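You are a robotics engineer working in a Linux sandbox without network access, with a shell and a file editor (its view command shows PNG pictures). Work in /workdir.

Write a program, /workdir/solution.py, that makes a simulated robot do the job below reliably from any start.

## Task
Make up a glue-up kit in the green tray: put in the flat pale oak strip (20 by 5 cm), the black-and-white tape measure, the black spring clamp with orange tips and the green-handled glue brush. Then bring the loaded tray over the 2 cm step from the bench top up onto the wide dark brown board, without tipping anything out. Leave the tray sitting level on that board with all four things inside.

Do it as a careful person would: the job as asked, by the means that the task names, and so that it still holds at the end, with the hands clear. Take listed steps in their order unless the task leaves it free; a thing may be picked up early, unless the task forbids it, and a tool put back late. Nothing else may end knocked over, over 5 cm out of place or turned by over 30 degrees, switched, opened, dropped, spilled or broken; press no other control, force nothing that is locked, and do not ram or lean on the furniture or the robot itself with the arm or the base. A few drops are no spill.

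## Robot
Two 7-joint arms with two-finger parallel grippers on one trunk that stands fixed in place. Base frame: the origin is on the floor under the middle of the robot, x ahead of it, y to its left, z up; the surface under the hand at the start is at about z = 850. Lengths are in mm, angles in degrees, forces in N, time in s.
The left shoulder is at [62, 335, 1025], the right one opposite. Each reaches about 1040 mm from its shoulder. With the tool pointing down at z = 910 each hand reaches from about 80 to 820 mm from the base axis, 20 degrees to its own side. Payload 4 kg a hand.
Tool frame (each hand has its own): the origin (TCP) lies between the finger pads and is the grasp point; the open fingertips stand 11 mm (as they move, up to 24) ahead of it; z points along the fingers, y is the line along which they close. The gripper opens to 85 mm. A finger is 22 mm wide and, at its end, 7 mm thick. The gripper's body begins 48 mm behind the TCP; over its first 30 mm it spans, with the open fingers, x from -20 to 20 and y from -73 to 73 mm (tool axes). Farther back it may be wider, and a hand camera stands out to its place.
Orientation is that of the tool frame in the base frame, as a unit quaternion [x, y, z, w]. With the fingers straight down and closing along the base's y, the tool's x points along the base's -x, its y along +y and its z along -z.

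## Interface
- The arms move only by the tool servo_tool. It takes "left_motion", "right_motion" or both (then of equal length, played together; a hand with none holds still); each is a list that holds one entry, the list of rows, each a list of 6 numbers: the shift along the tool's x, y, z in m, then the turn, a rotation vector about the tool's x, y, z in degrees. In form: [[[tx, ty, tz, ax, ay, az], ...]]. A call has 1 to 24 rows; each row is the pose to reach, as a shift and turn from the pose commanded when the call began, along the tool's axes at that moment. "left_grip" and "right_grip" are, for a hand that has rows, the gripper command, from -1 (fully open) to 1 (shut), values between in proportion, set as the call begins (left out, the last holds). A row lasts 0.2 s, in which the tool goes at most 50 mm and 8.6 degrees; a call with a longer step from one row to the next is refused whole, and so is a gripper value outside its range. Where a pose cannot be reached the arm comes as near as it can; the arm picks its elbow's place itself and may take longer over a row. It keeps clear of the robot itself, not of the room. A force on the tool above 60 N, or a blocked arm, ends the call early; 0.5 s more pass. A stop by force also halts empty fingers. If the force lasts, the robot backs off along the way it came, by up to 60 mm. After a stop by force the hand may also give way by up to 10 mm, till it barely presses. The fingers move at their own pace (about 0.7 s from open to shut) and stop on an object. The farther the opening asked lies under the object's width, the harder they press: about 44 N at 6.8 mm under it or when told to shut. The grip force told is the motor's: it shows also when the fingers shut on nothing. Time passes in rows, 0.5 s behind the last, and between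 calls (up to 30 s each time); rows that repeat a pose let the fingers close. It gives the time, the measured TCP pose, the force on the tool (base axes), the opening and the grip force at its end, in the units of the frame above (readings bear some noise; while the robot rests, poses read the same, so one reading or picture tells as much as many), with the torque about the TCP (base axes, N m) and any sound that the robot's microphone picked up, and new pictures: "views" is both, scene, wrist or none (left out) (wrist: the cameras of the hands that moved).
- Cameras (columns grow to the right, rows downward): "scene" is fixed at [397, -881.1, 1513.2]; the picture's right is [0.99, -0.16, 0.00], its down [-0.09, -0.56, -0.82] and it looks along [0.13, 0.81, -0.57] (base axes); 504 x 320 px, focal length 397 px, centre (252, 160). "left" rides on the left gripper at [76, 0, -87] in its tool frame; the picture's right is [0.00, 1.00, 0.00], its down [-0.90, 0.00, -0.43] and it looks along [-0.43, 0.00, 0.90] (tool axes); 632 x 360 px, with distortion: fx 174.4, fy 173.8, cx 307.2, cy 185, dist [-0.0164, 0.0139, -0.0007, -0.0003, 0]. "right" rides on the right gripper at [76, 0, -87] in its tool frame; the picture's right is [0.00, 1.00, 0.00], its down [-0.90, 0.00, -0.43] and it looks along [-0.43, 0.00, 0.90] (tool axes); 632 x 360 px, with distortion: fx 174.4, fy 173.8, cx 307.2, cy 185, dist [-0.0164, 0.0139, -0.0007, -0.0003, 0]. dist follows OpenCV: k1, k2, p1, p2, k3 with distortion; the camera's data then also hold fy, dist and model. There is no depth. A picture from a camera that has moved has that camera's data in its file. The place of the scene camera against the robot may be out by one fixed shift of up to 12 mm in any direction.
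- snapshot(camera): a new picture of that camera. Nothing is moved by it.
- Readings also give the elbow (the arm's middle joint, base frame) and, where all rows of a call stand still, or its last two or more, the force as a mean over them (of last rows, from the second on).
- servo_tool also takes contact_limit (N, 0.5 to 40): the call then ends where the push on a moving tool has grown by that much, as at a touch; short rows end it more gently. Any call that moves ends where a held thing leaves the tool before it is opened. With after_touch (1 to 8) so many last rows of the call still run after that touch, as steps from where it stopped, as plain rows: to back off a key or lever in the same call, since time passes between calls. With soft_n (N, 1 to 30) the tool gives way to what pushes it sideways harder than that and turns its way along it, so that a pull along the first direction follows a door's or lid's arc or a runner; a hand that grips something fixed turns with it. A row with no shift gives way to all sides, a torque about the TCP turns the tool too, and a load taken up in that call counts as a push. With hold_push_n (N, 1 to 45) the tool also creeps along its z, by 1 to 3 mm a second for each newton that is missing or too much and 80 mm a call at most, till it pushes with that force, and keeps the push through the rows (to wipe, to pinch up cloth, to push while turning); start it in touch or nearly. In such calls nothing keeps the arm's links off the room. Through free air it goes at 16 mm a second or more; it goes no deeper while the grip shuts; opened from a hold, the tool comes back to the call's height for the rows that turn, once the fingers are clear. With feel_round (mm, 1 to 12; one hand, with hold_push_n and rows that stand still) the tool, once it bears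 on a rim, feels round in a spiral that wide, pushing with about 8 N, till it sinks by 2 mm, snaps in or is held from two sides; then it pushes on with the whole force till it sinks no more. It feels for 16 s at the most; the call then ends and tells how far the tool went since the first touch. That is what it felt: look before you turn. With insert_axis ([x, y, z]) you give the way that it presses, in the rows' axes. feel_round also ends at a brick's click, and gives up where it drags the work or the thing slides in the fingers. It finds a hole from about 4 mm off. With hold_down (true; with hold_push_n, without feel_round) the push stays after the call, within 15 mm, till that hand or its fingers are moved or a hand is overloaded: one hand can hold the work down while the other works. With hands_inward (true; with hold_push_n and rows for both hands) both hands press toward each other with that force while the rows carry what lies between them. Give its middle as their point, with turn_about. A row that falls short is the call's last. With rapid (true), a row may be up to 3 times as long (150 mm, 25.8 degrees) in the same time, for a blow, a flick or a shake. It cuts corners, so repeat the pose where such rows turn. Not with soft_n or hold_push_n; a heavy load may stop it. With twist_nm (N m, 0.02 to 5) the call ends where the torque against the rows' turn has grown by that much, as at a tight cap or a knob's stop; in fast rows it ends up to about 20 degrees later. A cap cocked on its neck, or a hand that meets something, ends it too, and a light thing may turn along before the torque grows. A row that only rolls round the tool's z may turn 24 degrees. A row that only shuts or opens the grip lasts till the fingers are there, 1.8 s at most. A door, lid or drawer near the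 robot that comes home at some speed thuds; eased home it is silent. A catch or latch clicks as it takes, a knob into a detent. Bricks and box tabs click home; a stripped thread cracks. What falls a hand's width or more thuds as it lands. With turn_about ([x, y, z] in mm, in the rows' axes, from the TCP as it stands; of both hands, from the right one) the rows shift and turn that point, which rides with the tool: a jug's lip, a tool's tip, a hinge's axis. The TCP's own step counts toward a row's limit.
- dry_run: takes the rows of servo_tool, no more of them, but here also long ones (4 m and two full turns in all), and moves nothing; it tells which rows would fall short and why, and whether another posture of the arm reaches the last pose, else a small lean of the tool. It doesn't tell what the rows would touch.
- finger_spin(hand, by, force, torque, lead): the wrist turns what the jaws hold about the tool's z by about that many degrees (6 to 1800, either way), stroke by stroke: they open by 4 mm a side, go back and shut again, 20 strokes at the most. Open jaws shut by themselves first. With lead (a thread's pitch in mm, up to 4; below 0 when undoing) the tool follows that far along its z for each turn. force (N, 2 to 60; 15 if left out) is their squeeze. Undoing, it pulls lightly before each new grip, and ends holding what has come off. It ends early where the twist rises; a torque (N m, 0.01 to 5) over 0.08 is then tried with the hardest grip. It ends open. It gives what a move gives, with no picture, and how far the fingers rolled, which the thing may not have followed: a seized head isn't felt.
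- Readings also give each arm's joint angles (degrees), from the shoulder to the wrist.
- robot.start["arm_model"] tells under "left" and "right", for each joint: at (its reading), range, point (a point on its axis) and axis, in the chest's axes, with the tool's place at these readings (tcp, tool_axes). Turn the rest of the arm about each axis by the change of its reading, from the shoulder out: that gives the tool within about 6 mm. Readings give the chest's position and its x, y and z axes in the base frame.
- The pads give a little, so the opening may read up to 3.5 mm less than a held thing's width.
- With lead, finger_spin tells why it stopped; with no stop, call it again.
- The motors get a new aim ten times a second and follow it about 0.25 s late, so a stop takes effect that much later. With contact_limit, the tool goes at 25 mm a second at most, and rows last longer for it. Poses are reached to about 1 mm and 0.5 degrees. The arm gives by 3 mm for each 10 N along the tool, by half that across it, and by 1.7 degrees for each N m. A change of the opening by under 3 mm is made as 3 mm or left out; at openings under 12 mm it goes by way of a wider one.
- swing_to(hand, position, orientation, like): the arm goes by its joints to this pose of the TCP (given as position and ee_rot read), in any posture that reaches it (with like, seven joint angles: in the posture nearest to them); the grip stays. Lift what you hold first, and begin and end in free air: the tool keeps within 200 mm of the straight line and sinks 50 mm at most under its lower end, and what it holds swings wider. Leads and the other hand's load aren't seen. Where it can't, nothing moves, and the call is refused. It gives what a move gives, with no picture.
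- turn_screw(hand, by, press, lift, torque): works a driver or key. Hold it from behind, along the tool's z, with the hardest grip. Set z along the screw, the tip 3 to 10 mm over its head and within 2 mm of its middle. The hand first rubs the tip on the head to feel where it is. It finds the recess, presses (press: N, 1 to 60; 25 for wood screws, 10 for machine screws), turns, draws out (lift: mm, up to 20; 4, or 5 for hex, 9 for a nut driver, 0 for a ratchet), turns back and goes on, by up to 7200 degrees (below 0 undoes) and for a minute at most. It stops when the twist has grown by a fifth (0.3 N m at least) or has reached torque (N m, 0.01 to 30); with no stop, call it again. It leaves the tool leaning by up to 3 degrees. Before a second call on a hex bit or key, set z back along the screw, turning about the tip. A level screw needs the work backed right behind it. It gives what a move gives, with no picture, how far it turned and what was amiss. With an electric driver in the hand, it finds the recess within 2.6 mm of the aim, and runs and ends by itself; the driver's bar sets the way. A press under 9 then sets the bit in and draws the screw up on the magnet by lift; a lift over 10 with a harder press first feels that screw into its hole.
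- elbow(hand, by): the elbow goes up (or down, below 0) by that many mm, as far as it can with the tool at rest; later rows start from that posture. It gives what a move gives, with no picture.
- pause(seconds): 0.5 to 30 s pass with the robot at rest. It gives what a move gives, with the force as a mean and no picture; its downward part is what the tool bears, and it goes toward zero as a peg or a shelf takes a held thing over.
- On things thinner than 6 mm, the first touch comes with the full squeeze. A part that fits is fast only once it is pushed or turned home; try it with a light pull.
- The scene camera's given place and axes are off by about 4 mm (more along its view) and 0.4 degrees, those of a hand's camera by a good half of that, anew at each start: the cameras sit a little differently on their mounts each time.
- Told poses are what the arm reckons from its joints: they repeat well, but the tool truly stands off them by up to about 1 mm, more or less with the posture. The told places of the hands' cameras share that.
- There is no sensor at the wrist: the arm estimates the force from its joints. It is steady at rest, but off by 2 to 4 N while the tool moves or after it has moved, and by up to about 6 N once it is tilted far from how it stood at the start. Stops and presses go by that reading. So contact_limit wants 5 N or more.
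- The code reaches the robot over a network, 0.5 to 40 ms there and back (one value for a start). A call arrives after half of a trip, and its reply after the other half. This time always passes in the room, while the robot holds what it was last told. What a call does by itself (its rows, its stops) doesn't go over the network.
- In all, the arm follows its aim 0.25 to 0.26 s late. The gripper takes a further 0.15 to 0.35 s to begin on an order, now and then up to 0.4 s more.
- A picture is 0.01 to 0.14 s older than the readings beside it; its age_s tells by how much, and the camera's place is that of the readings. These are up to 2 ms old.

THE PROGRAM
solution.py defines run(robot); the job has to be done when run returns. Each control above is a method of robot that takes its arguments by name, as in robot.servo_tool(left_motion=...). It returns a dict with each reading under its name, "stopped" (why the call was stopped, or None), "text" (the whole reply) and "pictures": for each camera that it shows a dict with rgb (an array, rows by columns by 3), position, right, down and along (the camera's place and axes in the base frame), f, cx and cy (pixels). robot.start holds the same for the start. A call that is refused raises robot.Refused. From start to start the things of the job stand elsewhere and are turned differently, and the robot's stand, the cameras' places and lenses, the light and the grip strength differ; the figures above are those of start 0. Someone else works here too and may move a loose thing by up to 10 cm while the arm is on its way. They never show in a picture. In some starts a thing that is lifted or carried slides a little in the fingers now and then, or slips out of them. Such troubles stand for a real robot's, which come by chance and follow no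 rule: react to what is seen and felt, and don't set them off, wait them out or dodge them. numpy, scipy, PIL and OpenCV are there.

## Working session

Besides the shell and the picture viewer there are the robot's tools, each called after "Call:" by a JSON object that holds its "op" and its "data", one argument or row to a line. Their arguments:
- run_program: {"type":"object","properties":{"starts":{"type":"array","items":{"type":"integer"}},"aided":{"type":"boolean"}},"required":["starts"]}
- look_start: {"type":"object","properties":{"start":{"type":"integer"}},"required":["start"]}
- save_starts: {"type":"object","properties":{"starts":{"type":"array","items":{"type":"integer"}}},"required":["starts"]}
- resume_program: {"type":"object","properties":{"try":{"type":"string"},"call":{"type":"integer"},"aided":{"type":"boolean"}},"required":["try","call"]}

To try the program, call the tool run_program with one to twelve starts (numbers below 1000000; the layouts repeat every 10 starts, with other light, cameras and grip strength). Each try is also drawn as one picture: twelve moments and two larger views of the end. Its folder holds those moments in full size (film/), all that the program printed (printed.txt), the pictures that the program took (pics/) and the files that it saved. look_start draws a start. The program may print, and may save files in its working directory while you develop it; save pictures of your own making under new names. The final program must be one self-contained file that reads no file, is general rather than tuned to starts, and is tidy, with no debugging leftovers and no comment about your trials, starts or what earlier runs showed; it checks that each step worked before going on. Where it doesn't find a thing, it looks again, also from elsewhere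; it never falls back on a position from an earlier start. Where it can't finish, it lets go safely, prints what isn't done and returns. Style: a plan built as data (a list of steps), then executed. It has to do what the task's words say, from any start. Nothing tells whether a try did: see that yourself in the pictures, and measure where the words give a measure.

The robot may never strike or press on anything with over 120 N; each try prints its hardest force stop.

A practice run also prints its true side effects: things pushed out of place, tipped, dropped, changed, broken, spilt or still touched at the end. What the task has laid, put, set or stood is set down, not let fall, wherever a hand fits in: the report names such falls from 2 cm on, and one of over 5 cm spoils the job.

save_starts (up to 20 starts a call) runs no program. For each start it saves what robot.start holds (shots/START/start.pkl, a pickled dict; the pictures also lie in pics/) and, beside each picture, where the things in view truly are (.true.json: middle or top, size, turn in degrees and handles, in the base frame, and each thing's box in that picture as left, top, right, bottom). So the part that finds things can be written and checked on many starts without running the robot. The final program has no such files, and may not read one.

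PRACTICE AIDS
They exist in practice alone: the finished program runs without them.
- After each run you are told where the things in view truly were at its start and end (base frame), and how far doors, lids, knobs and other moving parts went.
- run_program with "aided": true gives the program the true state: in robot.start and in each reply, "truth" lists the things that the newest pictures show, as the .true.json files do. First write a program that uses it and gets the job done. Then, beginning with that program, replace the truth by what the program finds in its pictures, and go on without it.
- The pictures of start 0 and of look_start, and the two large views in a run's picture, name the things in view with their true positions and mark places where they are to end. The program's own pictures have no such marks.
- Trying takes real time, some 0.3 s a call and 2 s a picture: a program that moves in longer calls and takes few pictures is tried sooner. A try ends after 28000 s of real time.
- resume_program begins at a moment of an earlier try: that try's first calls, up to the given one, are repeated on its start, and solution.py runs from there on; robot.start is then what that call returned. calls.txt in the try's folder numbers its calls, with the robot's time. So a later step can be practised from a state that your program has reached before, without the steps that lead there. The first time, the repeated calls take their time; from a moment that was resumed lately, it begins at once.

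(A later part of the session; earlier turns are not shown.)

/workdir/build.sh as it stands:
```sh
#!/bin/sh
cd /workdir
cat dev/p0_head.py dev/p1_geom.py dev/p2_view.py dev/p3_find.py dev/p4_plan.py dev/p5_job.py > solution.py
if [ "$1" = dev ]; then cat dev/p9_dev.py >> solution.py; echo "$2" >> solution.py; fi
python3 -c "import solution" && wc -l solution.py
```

```bash
cd /workdir/dev && sed -n 1,300p p5_job.py
```

```text
# ---------------------------------------------------------------- the robot

class Setback(Exception):
    """A step went otherwise than planned."""


class Rig:
    """The robot's controls, in terms of hand poses."""

    def __init__(self, robot):
        self.robot, self.readings = robot, dict(robot.start)
        chest = np.array(robot.start["chest position"])
        self.shoulders = {"left": chest + [60, 330, 0], "right": chest + [60, -330, 0]}
        self.offsets = {"scene": np.zeros(3)}       # camera: its true place less its told one, in its mount's axes

    def call(self, control, **arguments):
        try:
            reply = getattr(self.robot, control)(**arguments)
        except self.robot.Refused as refusal:
            raise Setback(f"{control} was refused: {refusal}") from refusal
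        self.readings.update(reply)
        return reply

    def pose(self, hand):
        return hand_pose(self.readings, hand)

    def gap(self, hand):
        return self.readings[hand + "_finger_gap"]

    def view(self, camera):
        """A new picture. A hand camera's first one also serves to find its true place."""
        picture = dict(self.call("snapshot", camera=camera)["pictures"][camera])
        bulk = robot_bulk(self.readings, self.shoulders)
        if camera not in self.offsets:
            self.offsets[camera] = mount_error(View(picture, bulk), self.pose(camera), min(self.gap(camera), 85))
        axes = tool_axes(self.pose(camera)) if camera in HANDS else np.eye(3)
        picture["position"] = picture["position"] + axes @ self.offsets[camera]
        return View(picture, bulk)

    def grip(self, hand, opening):
        self.call("servo_tool", **{hand + "_motion": [[[0.0] * 6] * 3],
                                   hand + "_grip": float(np.clip(1 - opening / 42.5, -1, 1))})

    def swing(self, hand, pose):
        """Goes through free air, into the posture that has the elbow up."""
        x, y, _ = pose[:3] - self.shoulders[hand]
        bearing = math.degrees(math.atan2(y, x)) * (-1 if hand == "left" else 1)
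        reply = self.call("swing_to", hand=hand, position=pose[:3].tolist(), like=[bearing, 20, 0, 80, 0, 60, 0],
                          orientation=Rotation.from_matrix(tool_axes(pose)).as_quat().tolist())
        if reply["stopped"]:
            raise Setback(reply["stopped"])

    def move(self, hand, way, step=34, touch=None):
        """Follows the poses, step mm to a row. With touch (N), tells whether a touch ended the move."""
        way = np.array([self.pose(hand), *way], float)
        way[:, 3] = np.unwrap(way[:, 3], period=360)
        poses = subdivide(way, step, step / 5)
        options = {"contact_limit": touch} if touch else {}
        for part in np.array_split(poses, math.ceil(len(poses) / 24)):
            here = self.pose(hand)
            axes = tool_axes(here)
            rows = np.hstack([(part[:, :3] - here[:3]) @ axes / 1000,
                              Rotation.from_matrix(axes.T @ tool_axes(part)).as_rotvec(degrees=True)])
            stopped = self.call("servo_tool", **{hand + "_motion": [rows.tolist()]}, **options)["stopped"]
            if stopped and touch and "force" in stopped:
                return True
            if stopped:
                raise Setback(stopped)
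            if apart(self.pose(hand), part[-1]) > 14:
                raise Setback(f"the {hand} hand fell short")
        return False


# ---------------------------------------------------------------- the job

ITEMS = ("strip", "tape", "clamp", "brush")
# The tray's axis along which an item makes room for the others, and how far from the middle it has to keep.
ASIDE = {"strip": (1, 19), "tape": (0, 43)}
PARK = {"left": np.array([300, 560, 1130, 220, 0, 0.0]), "right": np.array([240, -590, 1130, 125, 0, 0.0])}
STATIONS = ({"left": [(340, 280, 180), (660, 300, 180)], "right": [(370, -200, 180), (680, -230, 180)]},
            {"left": [(380, -130, 140), (660, -90, 150)], "right": [(380, 180, 220), (660, 130, 210)]},
            {"left": [(330, 120, 120), (600, 420, 270)], "right": [(600, -60, 230), (400, -380, 90)]})


@dataclasses.dataclass
class Move:
    """A thing's way from where it lies to a goal, with one grip of one hand."""
    name: str
    hand: str
    grip: np.void
    goal: np.ndarray
    final: bool     # the goal is where the thing is to end, not a stop on the way


class Job:
    def __init__(self, robot):
        self.rig = Rig(robot)
        self.things = {}        # name: its latest sighting
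        self.bench = self.clutter = None
        self.surveyed = self.reviewed = False
        self.out = set(HANDS)   # the hands that are not parked
        self.held = None        # the move whose thing is in the hand
        self.fallen = set()     # things that have slipped from the hand and not been taken up again
        self.trying = None      # the hand, and its pose, with which a thing is about to be taken or set down
        self.misses = {hand: [] for hand in HANDS}      # such poses at which that has failed

    # ---- what is known

    def in_tray(self, name):
        thing = self.things[name]
        place = relative(self.things["tray"].place, thing.place)
        return bool((np.abs(place[:2]) < TRAY_INSIDE).all() and place[2] < TRAY_RIM - 5
                    and (np.abs(from_thing(place, thing.shape.corners)[:, :2]) < TRAY_INSIDE + 14).all())

    def contents(self):
        return [name for name in ITEMS if {name, "tray"} <= self.things.keys() and self.in_tray(name)]

    def packed(self, name):
        return self.in_tray(name) and name not in self.fallen

    def on_board(self):
        u, v, z, heading, *lean = relative(self.things["board"].place, self.things["tray"].place)
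        return abs(u) < 95 and abs(v) < 20 and z > 15 and abs(wrap(heading, 180)) < 30 and math.hypot(*lean) < 3

    def inner_side(self, name):
        """How far an item keeps from the tray's middle, along the axis on which it makes room."""
        thing, axis = self.things[name], ASIDE[name][0]
        place = relative(self.things["tray"].place, thing.place)
        return (from_thing(place, thing.shape.corners)[:, axis] * np.sign(place[axis])).min()

    def out_of_the_way(self, name):
        """Whether an item leaves room for the next ones, or these are in already."""
        return self.inner_side(name) > ASIDE[name][1] or self.contents()[-1] != name

    def held_place(self):
        return compose(self.rig.pose(self.held.hand), relative(self.held.grip["pose"], flat(0, 0, 0)))

    def obstacles(self, without=None):
        gone = [without, *(self.contents() if without == "tray" else ())]
        return Obstacles(self.clutter, [thing for name, thing in self.things.items() if name not in gone])

    def note(self, name, sighting):
        """Takes a thing's new place; what is in the tray goes with the tray."""
        if name == "tray" and name in self.things:
            for item in self.contents():
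                local = relative(self.things[name].place, self.things[item].place)
                self.things[item].place = compose(sighting.place, local)
        self.things[name] = sighting

    # ---- looking

    def supports(self, name):
        """What the thing may lie on besides the bench, the topmost first, each with its top's height."""
        names = [] if name in ("board", "cup") else ["board"] if name == "tray" else ["strip", "tray", "board"]
        found = [(other, self.things[other]) for other in names if other != name and other in self.things]
        return [(thing, thing.place[2] + (TRAY_FLOOR if other == "tray" else thing.shape.height))
                for other, thing in found if other != "strip" or other in self.contents()]

    def possible(self, name, sighting):
        """Whether an item could lie there, which it cannot where it would reach through the tray's wall."""
        if name not in ITEMS or "tray" not in self.things:
            return True
        corners = from_thing(relative(self.things["tray"].place, sighting.place), sighting.shape.corners)
        beyond = (np.abs(corners[corners[:, 2] < TRAY_RIM - 8, :2]) - TRAY_INSIDE).max(1)
        return not (beyond > 10).any() or not (beyond < -8).any()

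    def locate(self, name, views, nearby=False, leaning=False):
        """Looks for the thing, all over the bench or nearby its last place; tells whether it is found.
        The simplest explanation is preferred: that it has stayed, else that it lies level."""
        last, supports, found = self.things.get(name), self.supports(name), {}
        near = overlap(self.bench, around(last.place, 140)) if last else None
        settled = nearby or name in self.contents() and self.packed(name)
        if name == "board" and last and "tray" in self.things and over(self.things["tray"], last):
            views = [view.without(self.things["tray"].cover()) for view in views]
        if last:
            found[fit(last.shape, views, last.place, (1.3, 0.5))] = 1.15
        for shape in SHAPES[name]:
            for support, z in [*supports, (None, BENCH)]:
                area = near if nearby else self.bench
                area = overlap(area, around(support.place, support.shape.radius)) if support else area
                found.update((sighting, 1) for sighting in level_sightings(shape, views, area, z)
                             if support is next((under for under, _ in supports if over(sighting, under)), None))
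            if leaning and last:
                found.update(dict.fromkeys(leaning_sightings(shape, views, near), 0.87))

        def credible(sighting):
            away = settled and (sighting.shape is not last.shape or math.dist(sighting.place[:3], last.place[:3]) > 15)
            return (sighting.seen > 0.3 and sighting.quality > sighting.shape.least * (1.5 if away else 1)
                    and self.possible(name, sighting))

        best = max(filter(credible, found), key=lambda sighting: sighting.quality * found[sighting], default=None)
        if best and last and abs(wrap(best.place[3] - last.place[3])) > 90 and best.shape.period == 180:
            best.place = compose(best.place, flat(0, 0, 0, 180))
        if best:
            self.note(name, best)
        return bool(best)

    def view(self, camera):
        view = self.rig.view(camera).confine(self.bench)
        if self.held:
            return view.without(Sighting(self.things[self.held.name].shape, self.held_place()).cover())
        return view

    def look(self, hand, needed, also=()):
        """Finds these things again from where the hand is; the needed ones have to be seen.
        Tells whether the hand's camera was of use: the scene camera alone only shows a big change."""
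        views = [self.view(hand), self.view("scene")]
        for name in (*needed, *also):
            before = self.things[name]
            found = self.locate(name, views, nearby=True)
            if views[0].usable and not found and name in needed:
                raise Setback(f"the {name} is not to be seen")
            if not views[0].usable and apart(self.things[name].place, before.place) < 20:
                self.note(name, before)
        return views[0].usable

    def survey(self):
        """Looks over the whole bench with all cameras, from further stations if anything is missing."""
        close, sought = [], [name for name in SHAPES if name != "cup" or name not in self.things]
        for stations in STATIONS:
            for hand in sorted(HANDS, key=lambda hand: hand not in self.out):
                self.rise(hand)
                for x, y, heading in stations[hand]:
                    self.rig.swing(hand, np.array([x, y, FREE_AIR, heading, -25, 0]))
                    close.append(self.rig.view(hand))
                self.park(hand)
            scene = self.rig.view("scene")
            if not any(view.usable for view in (*close, scene)):
                raise Setback("no camera gives a picture of any use")
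            self.bench = bench_area([*close, scene])
            views = [view.confine(self.bench) for view in (*close, scene)]
            if self.locate("tray", close):
                self.align(scene, self.things["tray"])
            missing = [name for name in sought if not self.locate(name, views, leaning=name in self.fallen)]
            missing = [name for name in missing if not self.locate(name, views, leaning=True)]
            missing = [name for name in missing if name not in self.contents() or name in self.fallen]
            if not missing and (stations is not STATIONS[0] or all(view.usable for view in close)):
                break
        if set(missing) - {"cup", *self.contents()}:
            raise Setback("not found: " + ", ".join(missing))
        self.clutter = clutter_heights(views, self.things, self.bench)
        self.surveyed = True

    def align(self, scene, thing):
        """Makes the scene camera agree with the hands' cameras on a thing that they have found."""
        shifted = fit(thing.shape, [scene], thing.place, (5, 5, 5, 1.3, 0.5))
        if shifted.quality > thing.shape.least:
            shift = np.float32(thing.place - shifted.place)[:3]
            scene.eye, self.rig.offsets["scene"] = scene.eye + shift, self.rig.offsets["scene"] + shift

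    # ---- getting about

    def rise(self, hand):
        """Brings the hand into free air, from where it may swing."""
        self.out.add(hand)
        if self.rig.pose(hand)[2] < FREE_AIR - 10:
            self.travel(hand, ready_pose(self.rig.shoulders[hand], self.rig.pose(hand)))

    def park(self, hand):
        self.rise(hand)
        self.rig.swing(hand, PARK[hand])
        self.out.remove(hand)

    def park_all(self, but=None):
        for hand in sorted(self.out - {but}):
            self.park(hand)

    def travel(self, hand, pose):
        """Takes the hand, and what it holds, round everything on the bench to this pose."""
        bulk, step, sag, name = hand_points(round(min(self.rig.gap(hand), 85)), False), 34, 12, None
        if self.held:
            name, grip = self.held.name, self.held.grip["carry"]
            bulk = np.vstack([bulk, (self.things[name].shape.sole - grip[:3]) @ tool_axes(grip)])
            step, sag = (16, 18) if name == "tray" else (30, 28)
        way = route(self.rig.shoulders[hand], self.rig.pose(hand), pose, bulk, self.obstacles(name), sag, self.bench)
        if way is None:
            raise Setback(f"there is no free way for the {hand} hand")
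        self.rig.move(hand, subdivide(way, 999, 90), step)
        if apart(self.rig.pose(hand), pose) > 1.5:
            self.rig.move(hand, [pose], step)

    def reach(self, hand, pose, opening):
        """Brings the empty hand, with this opening, to a pose over the bench."""
        if self.out != {hand} or apart(self.rig.pose(hand), pose) > 160:
            self.park_all(but=hand)
            self.rise(hand)
            self.rig.swing(hand, ready_pose(self.rig.shoulders[hand], pose))
        self.rig.grip(hand, opening)
        self.travel(hand, pose)

    # ---- planning

    def level(self, name):
        """The height at which a thing's underside is carried."""
        if name == "tray":
            return BENCH + self.things["board"].shape.height + 30
        tops = [self.things[item].place[2] + self.things[item].shape.height for item in self.contents() if item != name]
        return max([self.things["tray"].place[2] + TRAY_RIM + 10, *tops]) + 31
```

```bash
cd /workdir/dev && sed -n 300,600p p5_job.py; cat ../lg.sh
```

```text
    def arm(self, hand):
        return Arm(self.rig.shoulders[hand], self.misses[hand])

    def goals(self, name, obstacles):
        shape = self.things[name].shape
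        if name == "tray":
            return goals_on_board(shape, self.things["board"], obstacles)
        return goals_in_tray(shape, self.things["tray"].place, obstacles, ASIDE.get(name, [None])[0])

    def pick_costs(self, name, hand, grips):
        return pick_costs(self.arm(hand), self.things[name].place, grips, self.level(name),
                          self.obstacles(), self.obstacles(name))

    def plan(self, name):
        """The best move to where the thing is to end; failing that, to a place on the bench from which there is one."""
        shape, level = self.things[name].shape, self.level(name)
        grips, obstacles = grips_of(shape), self.obstacles(name)
        picks = {hand: self.pick_costs(name, hand, grips) for hand in HANDS}

        def cheapest(goals, final):
            move, bound = None, np.inf
            for hand in HANDS:
                best = best_pair(self.arm(hand), grips, picks[hand], *goals, level, obstacles, bound)
                if best:
                    bound, move = best[0], Move(name, hand, *best[1:], final)
            return move

        goals = self.goals(name, obstacles)
        move = cheapest(goals, True)
        if not move:
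            places, costs = goals_on_bench(shape, self.bench, obstacles)
            onward = [onward_costs(self.arm(hand), places, grips, *goals, level, obstacles) for hand in HANDS]
            move = cheapest((places, costs + np.min(onward, 0)), False)
        if not move:
            self.fallen.discard(name)
            raise Setback(f"neither hand can bring the {name} to its place")
        return move

    def aim(self, move, goals, obstacles):
        """Gives the move the best of these goals for the grip it has, the nearer the better."""
        places, costs = goals
        costs = costs + 0.03 * apart(places, move.goal)
        best = best_pair(self.arm(move.hand), np.array([move.grip]), np.zeros(1), places, costs,
                         self.level(move.name), obstacles)
        if best:
            move.goal = best[2]
        return bool(best)

    # ---- handling

    def approach(self, name):
        """Plans a move and brings the hand up to the thing, till that is seen where the plan has it."""
        for _ in range(4):
            move, planned = self.plan(name), self.things[name]
            before = planned.place.copy()
            self.trying = move.hand, compose(before, move.grip["pose"])
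            self.reach(move.hand, backed(self.trying[1], LOOK_BACK), move.grip["opening"])
            self.look(move.hand, [name])
            thing = self.things[name]
            if (thing.shape is planned.shape and apart(thing.place, before) < 16
                    and self.pick_costs(name, move.hand, np.array([move.grip]))[0] < np.inf):
                return move
        raise Setback(f"the {name} is not where it was seen")

    def grasp(self, move):
        hand, thing = move.hand, self.things[move.name]
        pose = compose(thing.place, move.grip["pose"])
        self.reviewed = False
        self.rig.move(hand, [backed(pose, 70)])
        self.rig.move(hand, [pose], 8, touch=10)
        if apart(self.rig.pose(hand), pose) > 6:
            raise Setback(f"a finger met something on the way to the {move.name}")
        self.look(hand, [], [move.name])
        if math.dist(self.things[move.name].place[:2], thing.place[:2]) > 15:
            raise Setback(f"the {move.name} is not between the fingers as planned")
        self.rig.grip(hand, 0)
        if not self.gripping(move):
            raise Setback(f"the fingers did not close on the {move.name} as they should")
        self.held, self.trying = move, None
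        self.fallen.discard(move.name)
        self.rig.move(hand, [hover(thing.place, self.level(move.name), move.grip)], 12)
        if not self.gripping(move):
            raise Setback(f"the {move.name} does not sit well in the fingers")

    def gripping(self, move):
        width = move.grip["width"]
        return abs(self.rig.gap(move.hand) - width) < (2 if width < 6 else 3 + 0.1 * width)

    def holding(self):
        return self.held is not None and self.rig.gap(self.held.hand) > 1.2

    def carry(self, move):
        """Brings the held thing over its goal, till that is seen to be still the right place."""
        for _ in range(4):
            self.travel(move.hand, hover(move.goal, self.level(move.name), move.grip))
            if not self.holding():
                raise Setback(f"the {move.name} has slipped")
            if not move.final:
                return
            self.look(move.hand, ["board" if move.name == "tray" else "tray"])
            before, obstacles = move.goal, self.obstacles(move.name)
            if not self.aim(move, self.goals(move.name, obstacles), obstacles):
                break
            if apart(move.goal, before) < 20:
                return
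        raise Setback(f"there is no place for the {move.name} with this grip")

    def set_down(self, move):
        pose = compose(move.goal, move.grip["pose"])
        self.trying = move.hand, pose
        self.rig.move(move.hand, [hover(move.goal, self.level(move.name), move.grip)], 12)
        heights = [math.inf]
        while len(heights) < 3 or heights[-1] < heights[-2] - 2:
            way = [raised(pose, min(heights[-1], 15)), raised(pose, -22)]
            self.rig.move(move.hand, way, 5, touch=12 if move.name == "tray" else 7)
            heights.append(self.rig.pose(move.hand)[2] - pose[2])
            if heights[-1] < 3:
                break
        if heights[-1] > 18 and move.name != "tray":
            raise Setback(f"the {move.name} met something above its place")
        self.let_go(move, move.goal)

    def let_go(self, move, place):
        """Opens the hand, draws it away and notes where the thing should lie now."""
        self.rig.grip(move.hand, max(self.rig.gap(move.hand), move.grip["width"]) + RELEASE)
        self.held = self.trying = None
        self.note(move.name, Sighting(self.things[move.name].shape, place.copy()))
        above = raised(self.rig.pose(move.hand), max(self.level(move.name) - place[2], 20))
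        self.rig.move(move.hand, [above], 12)
        self.draw_back(move.hand)

    def draw_back(self, hand):
        """Draws the hand back along its fingers for a better view, as far as the arm allows."""
        poses = np.array([backed(self.rig.pose(hand), by) for by in (45, 25, 5)])
        self.rig.move(hand, [poses[np.minimum(reach_margin(self.rig.shoulders[hand], poses), 0).argmax()]])

    def look_again(self, hand, name):
        """Finds a thing that has been handled, and with it the tray and what is in it."""
        also = [other for other in self.contents() if other != name]
        if name == "tray":
            self.surveyed = self.look(hand, [name], ["board", *also])
        else:
            self.surveyed = self.look(hand, ["tray", name] if self.in_tray(name) else [name], also)

    def put_aside(self, move):
        """Sets the held thing down on the nearest free place on the bench."""
        obstacles, pose = self.obstacles(move.name), self.rig.pose(move.hand)
        move.goal, move.final = self.held_place(), False
        self.rig.move(move.hand, [raised(pose, max(self.level(move.name) - move.goal[2], 0))], 12)
        if self.aim(move, goals_on_bench(self.things[move.name].shape, self.bench, obstacles), obstacles):
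            self.carry(move)
            self.set_down(move)

    def recover(self):
        """After a setback: puts down what is still held, frees the hand and has the bench looked over."""
        self.surveyed = False
        if self.trying:
            self.misses[self.trying[0]].append(self.trying[1])
            self.trying = None
        if self.held:
            self.rig.grip(self.held.hand, 0)
        if self.holding():
            with contextlib.suppress(Setback):
                self.put_aside(self.held)
        if self.holding():
            with contextlib.suppress(Setback):
                self.rig.move(self.held.hand, [raised(self.rig.pose(self.held.hand), -220)], 9, touch=8)
        if self.held:
            x, y, _, heading = self.held_place()[:4]
            self.note(self.held.name, Sighting(self.things[self.held.name].shape, flat(x, y, BENCH, heading)))
            self.fallen.add(self.held.name)
            self.held = None
        for hand in self.out:
            pose = self.rig.pose(hand)
            if pose[2] < FREE_AIR - 10:
                with contextlib.suppress(Setback):
                    self.rig.grip(hand, self.rig.gap(hand) + 10)
                    self.rig.move(hand, [raised(pose, max(965 - pose[2], 15))], 12)

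    # ---- the steps

    def bring(self, name):
        """One move of a thing toward where it is to end. One that fell in is set down anew, if a hand fits in."""
        move = self.approach(name)
        self.grasp(move)
        self.carry(move)
        self.set_down(move)
        self.look_again(move.hand, name)

    def push_aside(self, name):
        """Pushes an item up to the tray's wall with shut fingers, to leave room for the next ones."""
        tray, thing, axis = self.things["tray"].place, self.things[name], ASIDE[name][0]
        local, near = relative(tray, thing.place), self.inner_side(name)
        squared = np.ptp((thing.shape.corners @ spin(2, -90 * round(local[3] / 90)))[:, axis])
        obstacles, options = self.obstacles(name), []
        for hand, heading, tilt in itertools.product(HANDS, range(0, 360, 90), TILTS):
            thicker = 0 if heading % 180 == 90 * (1 - axis) else 3 + 0.1 * abs(tilt)
            spots = np.tile(raised(local[:3], 6.5), (2, 1))
            spots[:, axis] = np.sign(local[axis]) * (np.array([near - 22, TRAY_INSIDE[axis] - squared - 8]) - thicker)
            way = np.array([compose(tray, grip_pose(spot, heading, tilt, 0)) for spot in spots])
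            cost = (TILTS[tilt] + thicker + cramped(hand_room(obstacles, way, np.zeros(2)), 8, 0).max()
                    + self.arm(hand).cost(way, raised(way, 90)).max() + 5 * (hand not in self.out))
            options.append((cost, hand, way))
        cost, hand, (first, last) = min(options, key=lambda option: option[0])
        if cost < np.inf:
            self.reach(hand, raised(first, 90), 0)
            if not self.rig.move(hand, [first], 8, touch=8):
                self.rig.move(hand, [last], 5, touch=10)
            self.rig.move(hand, [first, raised(first, 90)], 12)
            self.draw_back(hand)
            self.rig.grip(hand, 60)
            self.look_again(hand, name)

    def review(self):
        """Takes both hands clear and sees that the tray still stands where it was put."""
        self.park_all()
        before = self.things["tray"]
        if self.locate("tray", [self.view("scene")], nearby=True):
            self.surveyed = apart(self.things["tray"].place, before.place) < 40
            self.note("tray", before)
        self.reviewed = self.surveyed


@dataclasses.dataclass(eq=False)
class Step:
    text: str
    act: object
    done: object
    tries: int = 10
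    needed: bool = True


def packing(name, text):
    return Step(f"put the {text} in the tray", lambda job: job.bring(name), lambda job: job.packed(name))


def making_room(name, text):
    return Step(f"push the {text} to the tray's side", lambda job: job.push_aside(name),
                lambda job: job.out_of_the_way(name), tries=2, needed=False)


PLAN = [
    Step("find the things on the bench", Job.survey, lambda job: job.surveyed, tries=30),
    packing("strip", "oak strip"),
    making_room("strip", "oak strip"),
    packing("tape", "tape measure"),
    making_room("tape", "tape measure"),
    packing("clamp", "spring clamp"),
    packing("brush", "glue brush"),
    Step("bring the tray up onto the board", lambda job: job.bring("tray"), Job.on_board),
    Step("take the hands clear and look at the result", Job.review, lambda job: job.reviewed),
]
MOST_SETBACKS_IN_A_ROW = 7


def run(robot):
    """Works at the first step that isn't done, till all are or one has used up its tries."""
    job, tried, failed = Job(robot), collections.Counter(), collections.Counter()
    while True:
        step = next((step for step in PLAN if not step.done(job) and (step.needed or tried[step] < step.tries)), None)
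        if step is None:
            print("Done: the tray stands on the board with all four things in it.")
            return
        if tried[step] == step.tries or failed[step] == MOST_SETBACKS_IN_A_ROW:
            break
        tried[step] += 1
        try:
            step.act(job)
            failed[step] = 0
        except Setback as setback:
            print(f"Setback while trying to {step.text}: {setback}")
            failed[step] += 1
            job.recover()
    with contextlib.suppress(Setback):
        job.park_all()
    for step in PLAN[PLAN.index(step):]:
        if step.needed:
            print("Not done:", step.text)
#!/bin/sh
# brief log: set-downs, setbacks, doubtful sightings
for d in "$@"; do for f in /workdir/runs/$d*/dev.txt; do echo "== $f"; grep -E "^GRASP|INJECT|SETBACK|BAD|MISSED|FAR|SOUND|^real|left the tool|RELAY" $f | cut -c1-135; done; done
```

```bash
cd /workdir && ./build.sh dev && tail -3 solution.py
```

```text
1550 solution.py
    return _move(self,hand,way,step,touch)
Rig.move=_move2
```

Call:
{"op": "run_program", "data": {
  "starts": [67,100,188,65,69],
  "aided": true
}}

```text
start 67: the program ran to its end; ended at 640 s after 286 calls; force stops 0; side effects: none; picture: runs/023_start67/film.png
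truly, at the start (base frame, mm): oak offcut middle [630.0, 316.0, 859.0], turned 102.0 degrees; green order tray middle [450.0, -274.0, 875.0], turned 97.0 degrees; glue brush middle [417.0, 321.0, 856.0], turned 148.0 degrees; spring clamp middle [379.0, 107.0, 862.0], turned 33.0 degrees; tape measure middle [654.0, -110.0, 883.0], turned -7.0 degrees; short walnut board middle [888.0, -234.0, 861.0], turned 112.0 degrees; pencil middle [510.0, 27.0, 928.0], turned -120.0 degrees; pencil middle [538.0, 27.0, 928.0], turned -60.0 degrees; pencil middle [496.0, 50.0, 928.0], turned 180.0 degrees; pencil middle [552.0, 50.0, 928.0], turned 0.0 degrees; pencil middle [510.0, 73.0, 928.0], turned 120.0 degrees; pencil middle [538.0, 73.0, 928.0], turned 60.0 degrees; pencil cup middle [524.0, 50.0, 893.0], turned 0.0 degrees
truly, at the end (base frame, mm): oak offcut middle [934.0, -213.0, 885.0], turned 121.0 degrees; green order tray middle [885.0, -233.0, 897.0], turned 121.0 degrees; glue brush middle [913.0, -195.0, 902.0], turned -59.0 degrees; spring clamp middle [866.0, -204.0, 888.0], turned -59.0 degrees; tape measure middle [901.0, -311.0, 909.0], turned 31.0 degrees; short walnut board middle [888.0, -234.0, 861.0], turned 112.0 degrees
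Setback while trying to put the oak strip in the tray: the fingers did not close on the strip as they should
Setback while trying to put the glue brush in the tray: stopped in row 9 (left hand): the held thing left the tool; the commanded pose is now the measured one
Done: the tray stands on the board with all four things in it.

start 100: the program ran to its end; ended at 513 s after 218 calls; force stops 0; side effects: none; picture: runs/023_start100/film.png
truly, at the start (base frame, mm): oak offcut middle [599.0, 201.0, 859.0], turned 5.0 degrees; green order tray middle [390.0, -154.0, 875.0], turned -1.0 degrees; glue brush middle [444.0, 323.0, 856.0], turned -166.0 degrees; spring clamp middle [299.0, 115.0, 862.0], turned -103.0 degrees; tape measure middle [735.0, -44.0, 883.0], turned 168.0 degrees; short walnut board middle [850.0, -275.0, 861.0], turned -160.0 degrees; pencil middle [430.0, 62.0, 928.0], turned 120.0 degrees; pencil middle [458.0, 62.0, 928.0], turned 60.0 degrees; pencil middle [416.0, 39.0, 928.0], turned 180.0 degrees; pencil middle [472.0, 39.0, 928.0], turned 0.0 degrees; pencil middle [430.0, 16.0, 928.0], turned -120.0 degrees; pencil middle [458.0, 16.0, 928.0], turned -60.0 degrees; pencil cup middle [444.0, 39.0, 893.0], turned 0.0 degrees; g clamp middle [620.0, 100.0, 863.0], turned 25.0 degrees
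truly, at the end (base frame, mm): oak offcut middle [774.0, -245.0, 885.0], turned 21.0 degrees; green order tray middle [797.0, -291.0, 897.0], turned 21.0 degrees; glue brush middle [776.0, -253.0, 900.0], turned 21.0 degrees; spring clamp middle [787.0, -344.0, 888.0], turned -161.0 degrees; tape measure middle [877.0, -286.0, 909.0], turned 111.0 degrees; short walnut board middle [850.0, -275.0, 861.0], turned -160.0 degrees
Done: the tray stands on the board with all four things in it.

start 188: the program ran to its end; ended at 347 s after 169 calls; force stops 0; side effects: none; picture: runs/023_start188/film.png
truly, at the start (base frame, mm): oak offcut middle [630.0, 192.0, 859.0], turned 5.0 degrees; green order tray middle [372.0, -146.0, 875.0], turned 92.0 degrees; glue brush middle [494.0, 267.0, 856.0], turned 5.0 degrees; spring clamp middle [347.0, 159.0, 862.0], turned 129.0 degrees; tape measure middle [605.0, -66.0, 883.0], turned 56.0 degrees; short walnut board middle [870.0, -109.0, 861.0], turned 88.0 degrees; pencil middle [460.0, 7.0, 928.0], turned -120.0 degrees; pencil middle [488.0, 7.0, 928.0], turned -60.0 degrees; pencil middle [446.0, 30.0, 928.0], turned 180.0 degrees; pencil middle [502.0, 30.0, 928.0], turned 0.0 degrees; pencil middle [460.0, 53.0, 928.0], turned 120.0 degrees; pencil middle [488.0, 53.0, 928.0], turned 60.0 degrees; pencil cup middle [474.0, 30.0, 893.0], turned 0.0 degrees; g clamp middle [650.0, 91.0, 863.0], turned 25.0 degrees
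truly, at the end (base frame, mm): oak offcut middle [919.0, -127.0, 885.0], turned -108.0 degrees; green order tray middle [871.0, -108.0, 897.0], turned -108.0 degrees; glue brush middle [915.0, -115.0, 900.0], turned 72.0 degrees; spring clamp middle [877.0, -81.0, 888.0], turned -114.0 degrees; tape measure middle [820.0, -173.0, 909.0], turned -18.0 degrees; short walnut board middle [870.0, -109.0, 861.0], turned 88.0 degrees
Setback while trying to put the oak strip in the tray: the strip is not between the fingers as planned
Done: the tray stands on the board with all four things in it.

start 65: the program ran to its end; ended at 269 s after 140 calls; force stops 0; side effects: none; picture: runs/023_start65/film.png
truly, at the start (base frame, mm): oak offcut middle [575.0, 372.0, 859.0], turned 90.0 degrees; green order tray middle [381.0, -197.0, 875.0], turned 106.0 degrees; glue brush middle [374.0, 329.0, 856.0], turned -152.0 degrees; spring clamp middle [312.0, 153.0, 862.0], turned 55.0 degrees; tape measure middle [588.0, -70.0, 883.0], turned -127.0 degrees; short walnut board middle [843.0, -208.0, 861.0], turned -105.0 degrees; pencil middle [510.0, 113.0, 928.0], turned 120.0 degrees; pencil middle [496.0, 90.0, 928.0], turned 180.0 degrees; pencil middle [538.0, 113.0, 928.0], turned 60.0 degrees; pencil middle [510.0, 67.0, 928.0], turned -120.0 degrees; pencil middle [552.0, 90.0, 928.0], turned 0.0 degrees; pencil middle [538.0, 67.0, 928.0], turned -60.0 degrees; pencil cup middle [524.0, 90.0, 893.0], turned 0.0 degrees; g clamp middle [700.0, 150.0, 863.0], turned 25.0 degrees
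truly, at the end (base frame, mm): oak offcut middle [888.0, -223.0, 885.0], turned -105.0 degrees; green order tray middle [839.0, -209.0, 897.0], turned -105.0 degrees; glue brush middle [884.0, -217.0, 900.0], turned -105.0 degrees; spring clamp middle [801.0, -170.0, 888.0], turned 75.0 degrees; tape measure middle [794.0, -278.0, 909.0], turned -15.0 degrees; short walnut board middle [843.0, -208.0, 861.0], turned -105.0 degrees
Done: the tray stands on the board with all four things in it.

start 69: the program ran to its end; ended at 271 s after 143 calls; force stops 0; side effects: none; picture: runs/023_start69/film.png
truly, at the start (base frame, mm): oak offcut middle [630.0, 190.0, 859.0], turned 5.0 degrees; green order tray middle [398.0, -217.0, 875.0], turned 27.0 degrees; glue brush middle [330.0, 322.0, 856.0], turned 179.0 degrees; spring clamp middle [265.0, 159.0, 862.0], turned 52.0 degrees; tape measure middle [624.0, -62.0, 883.0], turned 30.0 degrees; short walnut board middle [812.0, -288.0, 861.0], turned -150.0 degrees; pencil middle [460.0, 52.0, 928.0], turned 120.0 degrees; pencil middle [488.0, 52.0, 928.0], turned 60.0 degrees; pencil middle [446.0, 29.0, 928.0], turned 180.0 degrees; pencil middle [502.0, 29.0, 928.0], turned 0.0 degrees; pencil middle [460.0, 6.0, 928.0], turned -120.0 degrees; pencil middle [488.0, 6.0, 928.0], turned -60.0 degrees; pencil cup middle [474.0, 29.0, 893.0], turned 0.0 degrees; g clamp middle [650.0, 90.0, 863.0], turned 25.0 degrees
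truly, at the end (base frame, mm): oak offcut middle [848.0, -320.0, 885.0], turned -151.0 degrees; green order tray middle [822.0, -275.0, 897.0], turned 29.0 degrees; glue brush middle [847.0, -307.0, 900.0], turned 28.0 degrees; spring clamp middle [776.0, -247.0, 888.0], turned 26.0 degrees; tape measure middle [875.0, -213.0, 909.0], turned -61.0 degrees; short walnut board middle [812.0, -288.0, 861.0], turned -150.0 degrees
Done: the tray stands on the board with all four things in it.
```

```bash
cd /workdir && ./lg.sh 023
```

```text
== /workdir/runs/023_start100/dev.txt
    locate brush ok 0 at 444,332,850,196 q0.44 s2.2 err -1.9,-8.9,0.0,2.4 BAD
GRASP strip left grip 0.0,0.0,24,180,0.0 open 62 goal 386,-141,854,-0.9 
    locate strip ok 0 at 600,213,850,5.2 q0.53 s0.6 moved 10 err 2.2,12,0.0,0.2 BAD
    locate strip MISSED 0 at 387,-141,854,-1.4 q0.79 s2.0 moved 0 err 1.6,-43,-0.5,-0.4
GRASP tape right grip 4.0,0.0,50,0.0,-15 open 54 goal 470,-175,854,89 
    locate tape ok 0 at 731,-45,850,119 q0.31 s0.9 moved 5 err 3.3,2.1,0.0,-49 BAD
GRASP clamp left grip 19,0.0,26,180,0.0 open 79 goal 358,-177,854,179 
    locate tape ok 0 at 467,-171,854,80 q0.54 s1.0 moved 3 err 2.8,-1.2,-0.5,-9.1 BAD
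    locate brush ok 0 at 442,334,850,194 q0.74 s0.6 moved 8 err -1.0,-11,0.0,-0.5 BAD
GRASP brush left grip -5.0,0.0,27,0.0,0.0 open 38 goal 383,-105,872,-0.8 
    locate brush MISSED 0 at 444,326,850,195 q0.52 s3.9 moved 0 err -1.1,-3.1,0.0,0.8
    locate strip MISSED 0 at 386,-94,854,-0.2 q0.55 s1.9 moved 0 err -0.4,3.6,-0.5,0.8
GRASP tray right grip -25,-78,40,180,-15 open 15 goal 807,-288,872,20 
    locate board ok 0 at 856,-270,850,20 q0.50 s0.5 moved 3 err -7.0,-2.3,0.0,0.2 BAD
real 762 cpu 109
== /workdir/runs/023_start188/dev.txt
GRASP strip left grip -3.4,0.0,26,180,-15 open 62 goal 360,-151,854,-88 
SETBACK in grasp the strip is not between the fingers as planned
GRASP strip left grip 0.0,0.0,24,180,0.0 open 72 goal 359,-139,854,92 
GRASP tape right grip 0.0,0.0,47,180,0.0 open 54 goal 392,-71,854,-178 
GRASP clamp left grip 19,0.0,26,0.0,0.0 open 79 goal 393,-176,854,92 
    locate tape ok 0 at 392,-68,854,173 q0.41 s2.0 moved 4 err 0.0,0.7,-0.5,-8.6 BAD
GRASP brush left grip -5.0,0.0,27,180,0.0 open 38 goal 323,-150,872,-88 
GRASP tray right grip 6.9,-78,41,0.0,-25 open 15 goal 870,-109,872,-108 
    locate tape MISSED 0 at 820,-178,876,-21 q0.40 s1.5 moved 0 err 1.9,-4.4,-0.5,-2.6
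real 525 cpu 59
== /workdir/runs/023_start65/dev.txt
GRASP strip left grip 0.0,0.0,24,0.0,0.0 open 72 goal 369,-201,854,106 
GRASP tape right grip 0.0,0.0,47,0.0,0.0 open 54 goal 374,-120,854,-164 
    locate tape ok 0 at 581,-63,850,215 q0.33 s0.9 moved 7 err -1.4,-9.3,0.0,-18 BAD
GRASP clamp right grip 19,0.0,26,180,0.0 open 79 goal 402,-218,854,-74 
GRASP brush left grip -5.0,0.0,27,0.0,0.0 open 38 goal 331,-207,872,106 
GRASP tray right grip -17,-78,40,0.0,-15 open 15 goal 841,-206,872,-105 
    locate tape ok 0 at 806,-279,876,-15 q0.62 s1.0 moved 15 err 12,1.8,-0.5,-0.0 BAD
    locate tray ok 0 at 852,-210,872,-105 q0.71 s1.0 moved 15 err -2.4,13,0.0,-0.4 BAD
real 384 cpu 38
== /workdir/runs/023_start67/dev.txt
    locate strip ok 0 at 627,324,850,104 q0.43 s0.9 moved 4 err 7.9,1.2,0.0,2.0 BAD
GRASP strip left grip 3.4,0.0,26,0.0,-15 open 72 goal 439,-274,854,97 
    locate strip MISSED 0 at 629,320,850,102 q0.47 s4.2 moved 0 err -26,-80,0.0,4.3
SETBACK in grasp the fingers did not close on the strip as they should
    locate strip MISSED 0 at 544,339,850,98 q0.51 s3.9 moved 0 err 4.2,1.4,0.0,0.3
GRASP strip left grip 3.4,0.0,26,0.0,-15 open 72 goal 462,-275,854,97 
    locate strip ok 0 at 540,343,850,100 q0.35 s0.4 moved 5 err 8.3,4.5,0.0,2.3 BAD
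GRASP tape right grip 0.0,0.0,47,180,0.0 open 54 goal 437,-354,854,6.5 
GRASP clamp right grip 19,0.0,26,180,0.0 open 79 goal 430,-252,854,-83 
    locate brush ok 0 at 415,328,850,148 q0.47 s1.0 moved 4 err 5.8,-4.9,0.0,-0.2 BAD
GRASP brush left grip -9.2,0.0,29,0.0,15 open 38 goal 500,-270,872,-83 
    locate brush MISSED 0 at 416,325,850,149 q0.39 s3.6 moved 0 err 3.0,-2.4,0.0,0.5
  #172 t384.2 servo l 423,319,973,148,15,0.1 m38 gap 0.0 F -0.6,-0.4,0.0 J 19,17,1.0,76,29  STOP  the held thing left the tool; the com
SETBACK in grasp stopped in row 9 (left hand): the held thing left the tool; the commanded pose is now the measured one
    locate brush ok 0 at 427,338,850,137 q0.44 s2.1 moved 18 err 9.7,-7.6,0.0,-0.1 TILT90 BAD
    locate brush ok 0 at 412,340,850,149 q0.47 s0.4 moved 20 err 22,1.0,0.0,12 TILT90 BAD
    locate brush ok 0 at 375,384,850,316 q0.39 s0.9 moved 57 err 79,-5.8,0.0,179 TILT90 BAD
    locate brush ok 0 at 419,344,850,137 q0.52 s1.0 moved 59 err 20,-6.0,0.0,0.2 TILT90 BAD
    locate brush ok 0 at 417,344,850,137 q0.36 s0.8 moved 1 err 21,-5.1,0.0,0.2 TILT90 BAD
GRASP brush left grip -9.2,0.0,29,180,-15 open 38 goal 501,-270,872,-83 
    locate brush MISSED 0 at 419,344,850,137 q0.52 s1.0 moved 0 err 20,-6.0,0.0,0.2 TILT90
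    locate brush ok 0 at 499,-266,872,-83 q0.39 s1.0 moved 4 err 15,-0.0,-0.5,0.5 TILT90 BAD
    locate clamp ok 0 at 423,-229,854,278 q0.39 s0.8 moved 14 err -12,-4.5,0.5,1.7 BAD
    locate brush ok 0 at 501,-267,872,-83 q0.34 s2.2 moved 4 err 16,1.7,-0.5,-0.1 TILT90 BAD
    locate brush ok 0 at 500,-263,872,-83 q0.37 s2.5 moved 4 err 12,1.2,-0.5,0.5 TILT90 BAD
GRASP tray right grip 9.4,78,40,0.0,-35 open 25 goal 889,-230,872,121 
real 923 cpu 137
== /workdir/runs/023_start69/dev.txt
GRASP strip left grip -3.4,0.0,26,180,-15 open 62 goal 394,-207,854,-153 
GRASP tape right grip 0.0,0.0,47,0.0,0.0 open 54 goal 452,-159,854,117 
GRASP clamp left grip 19,0.0,26,0.0,0.0 open 79 goal 369,-211,854,27 
    locate tape ok 0 at 454,-156,854,110 q0.47 s2.0 moved 4 err -1.7,0.9,-0.5,-7.0 BAD
GRASP brush left grip -9.2,0.0,29,0.0,15 open 38 goal 423,-251,872,27 
    locate tape ok 0 at 459,-153,854,114 q0.49 s1.6 moved 4 err -2.3,6.7,-0.5,-2.7 BAD
GRASP tray right grip -4.2,78,40,180,-15 open 15 goal 814,-286,872,30 
    locate board ok 0 at 823,-276,850,29 q0.54 s0.8 moved 14 err -16,-5.2,0.0,-1.1 BAD
    locate board ok 0 at 826,-279,850,29 q0.53 s0.7 moved 4 err -16,-1.2,0.0,-0.8 BAD
real 394 cpu 34
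```

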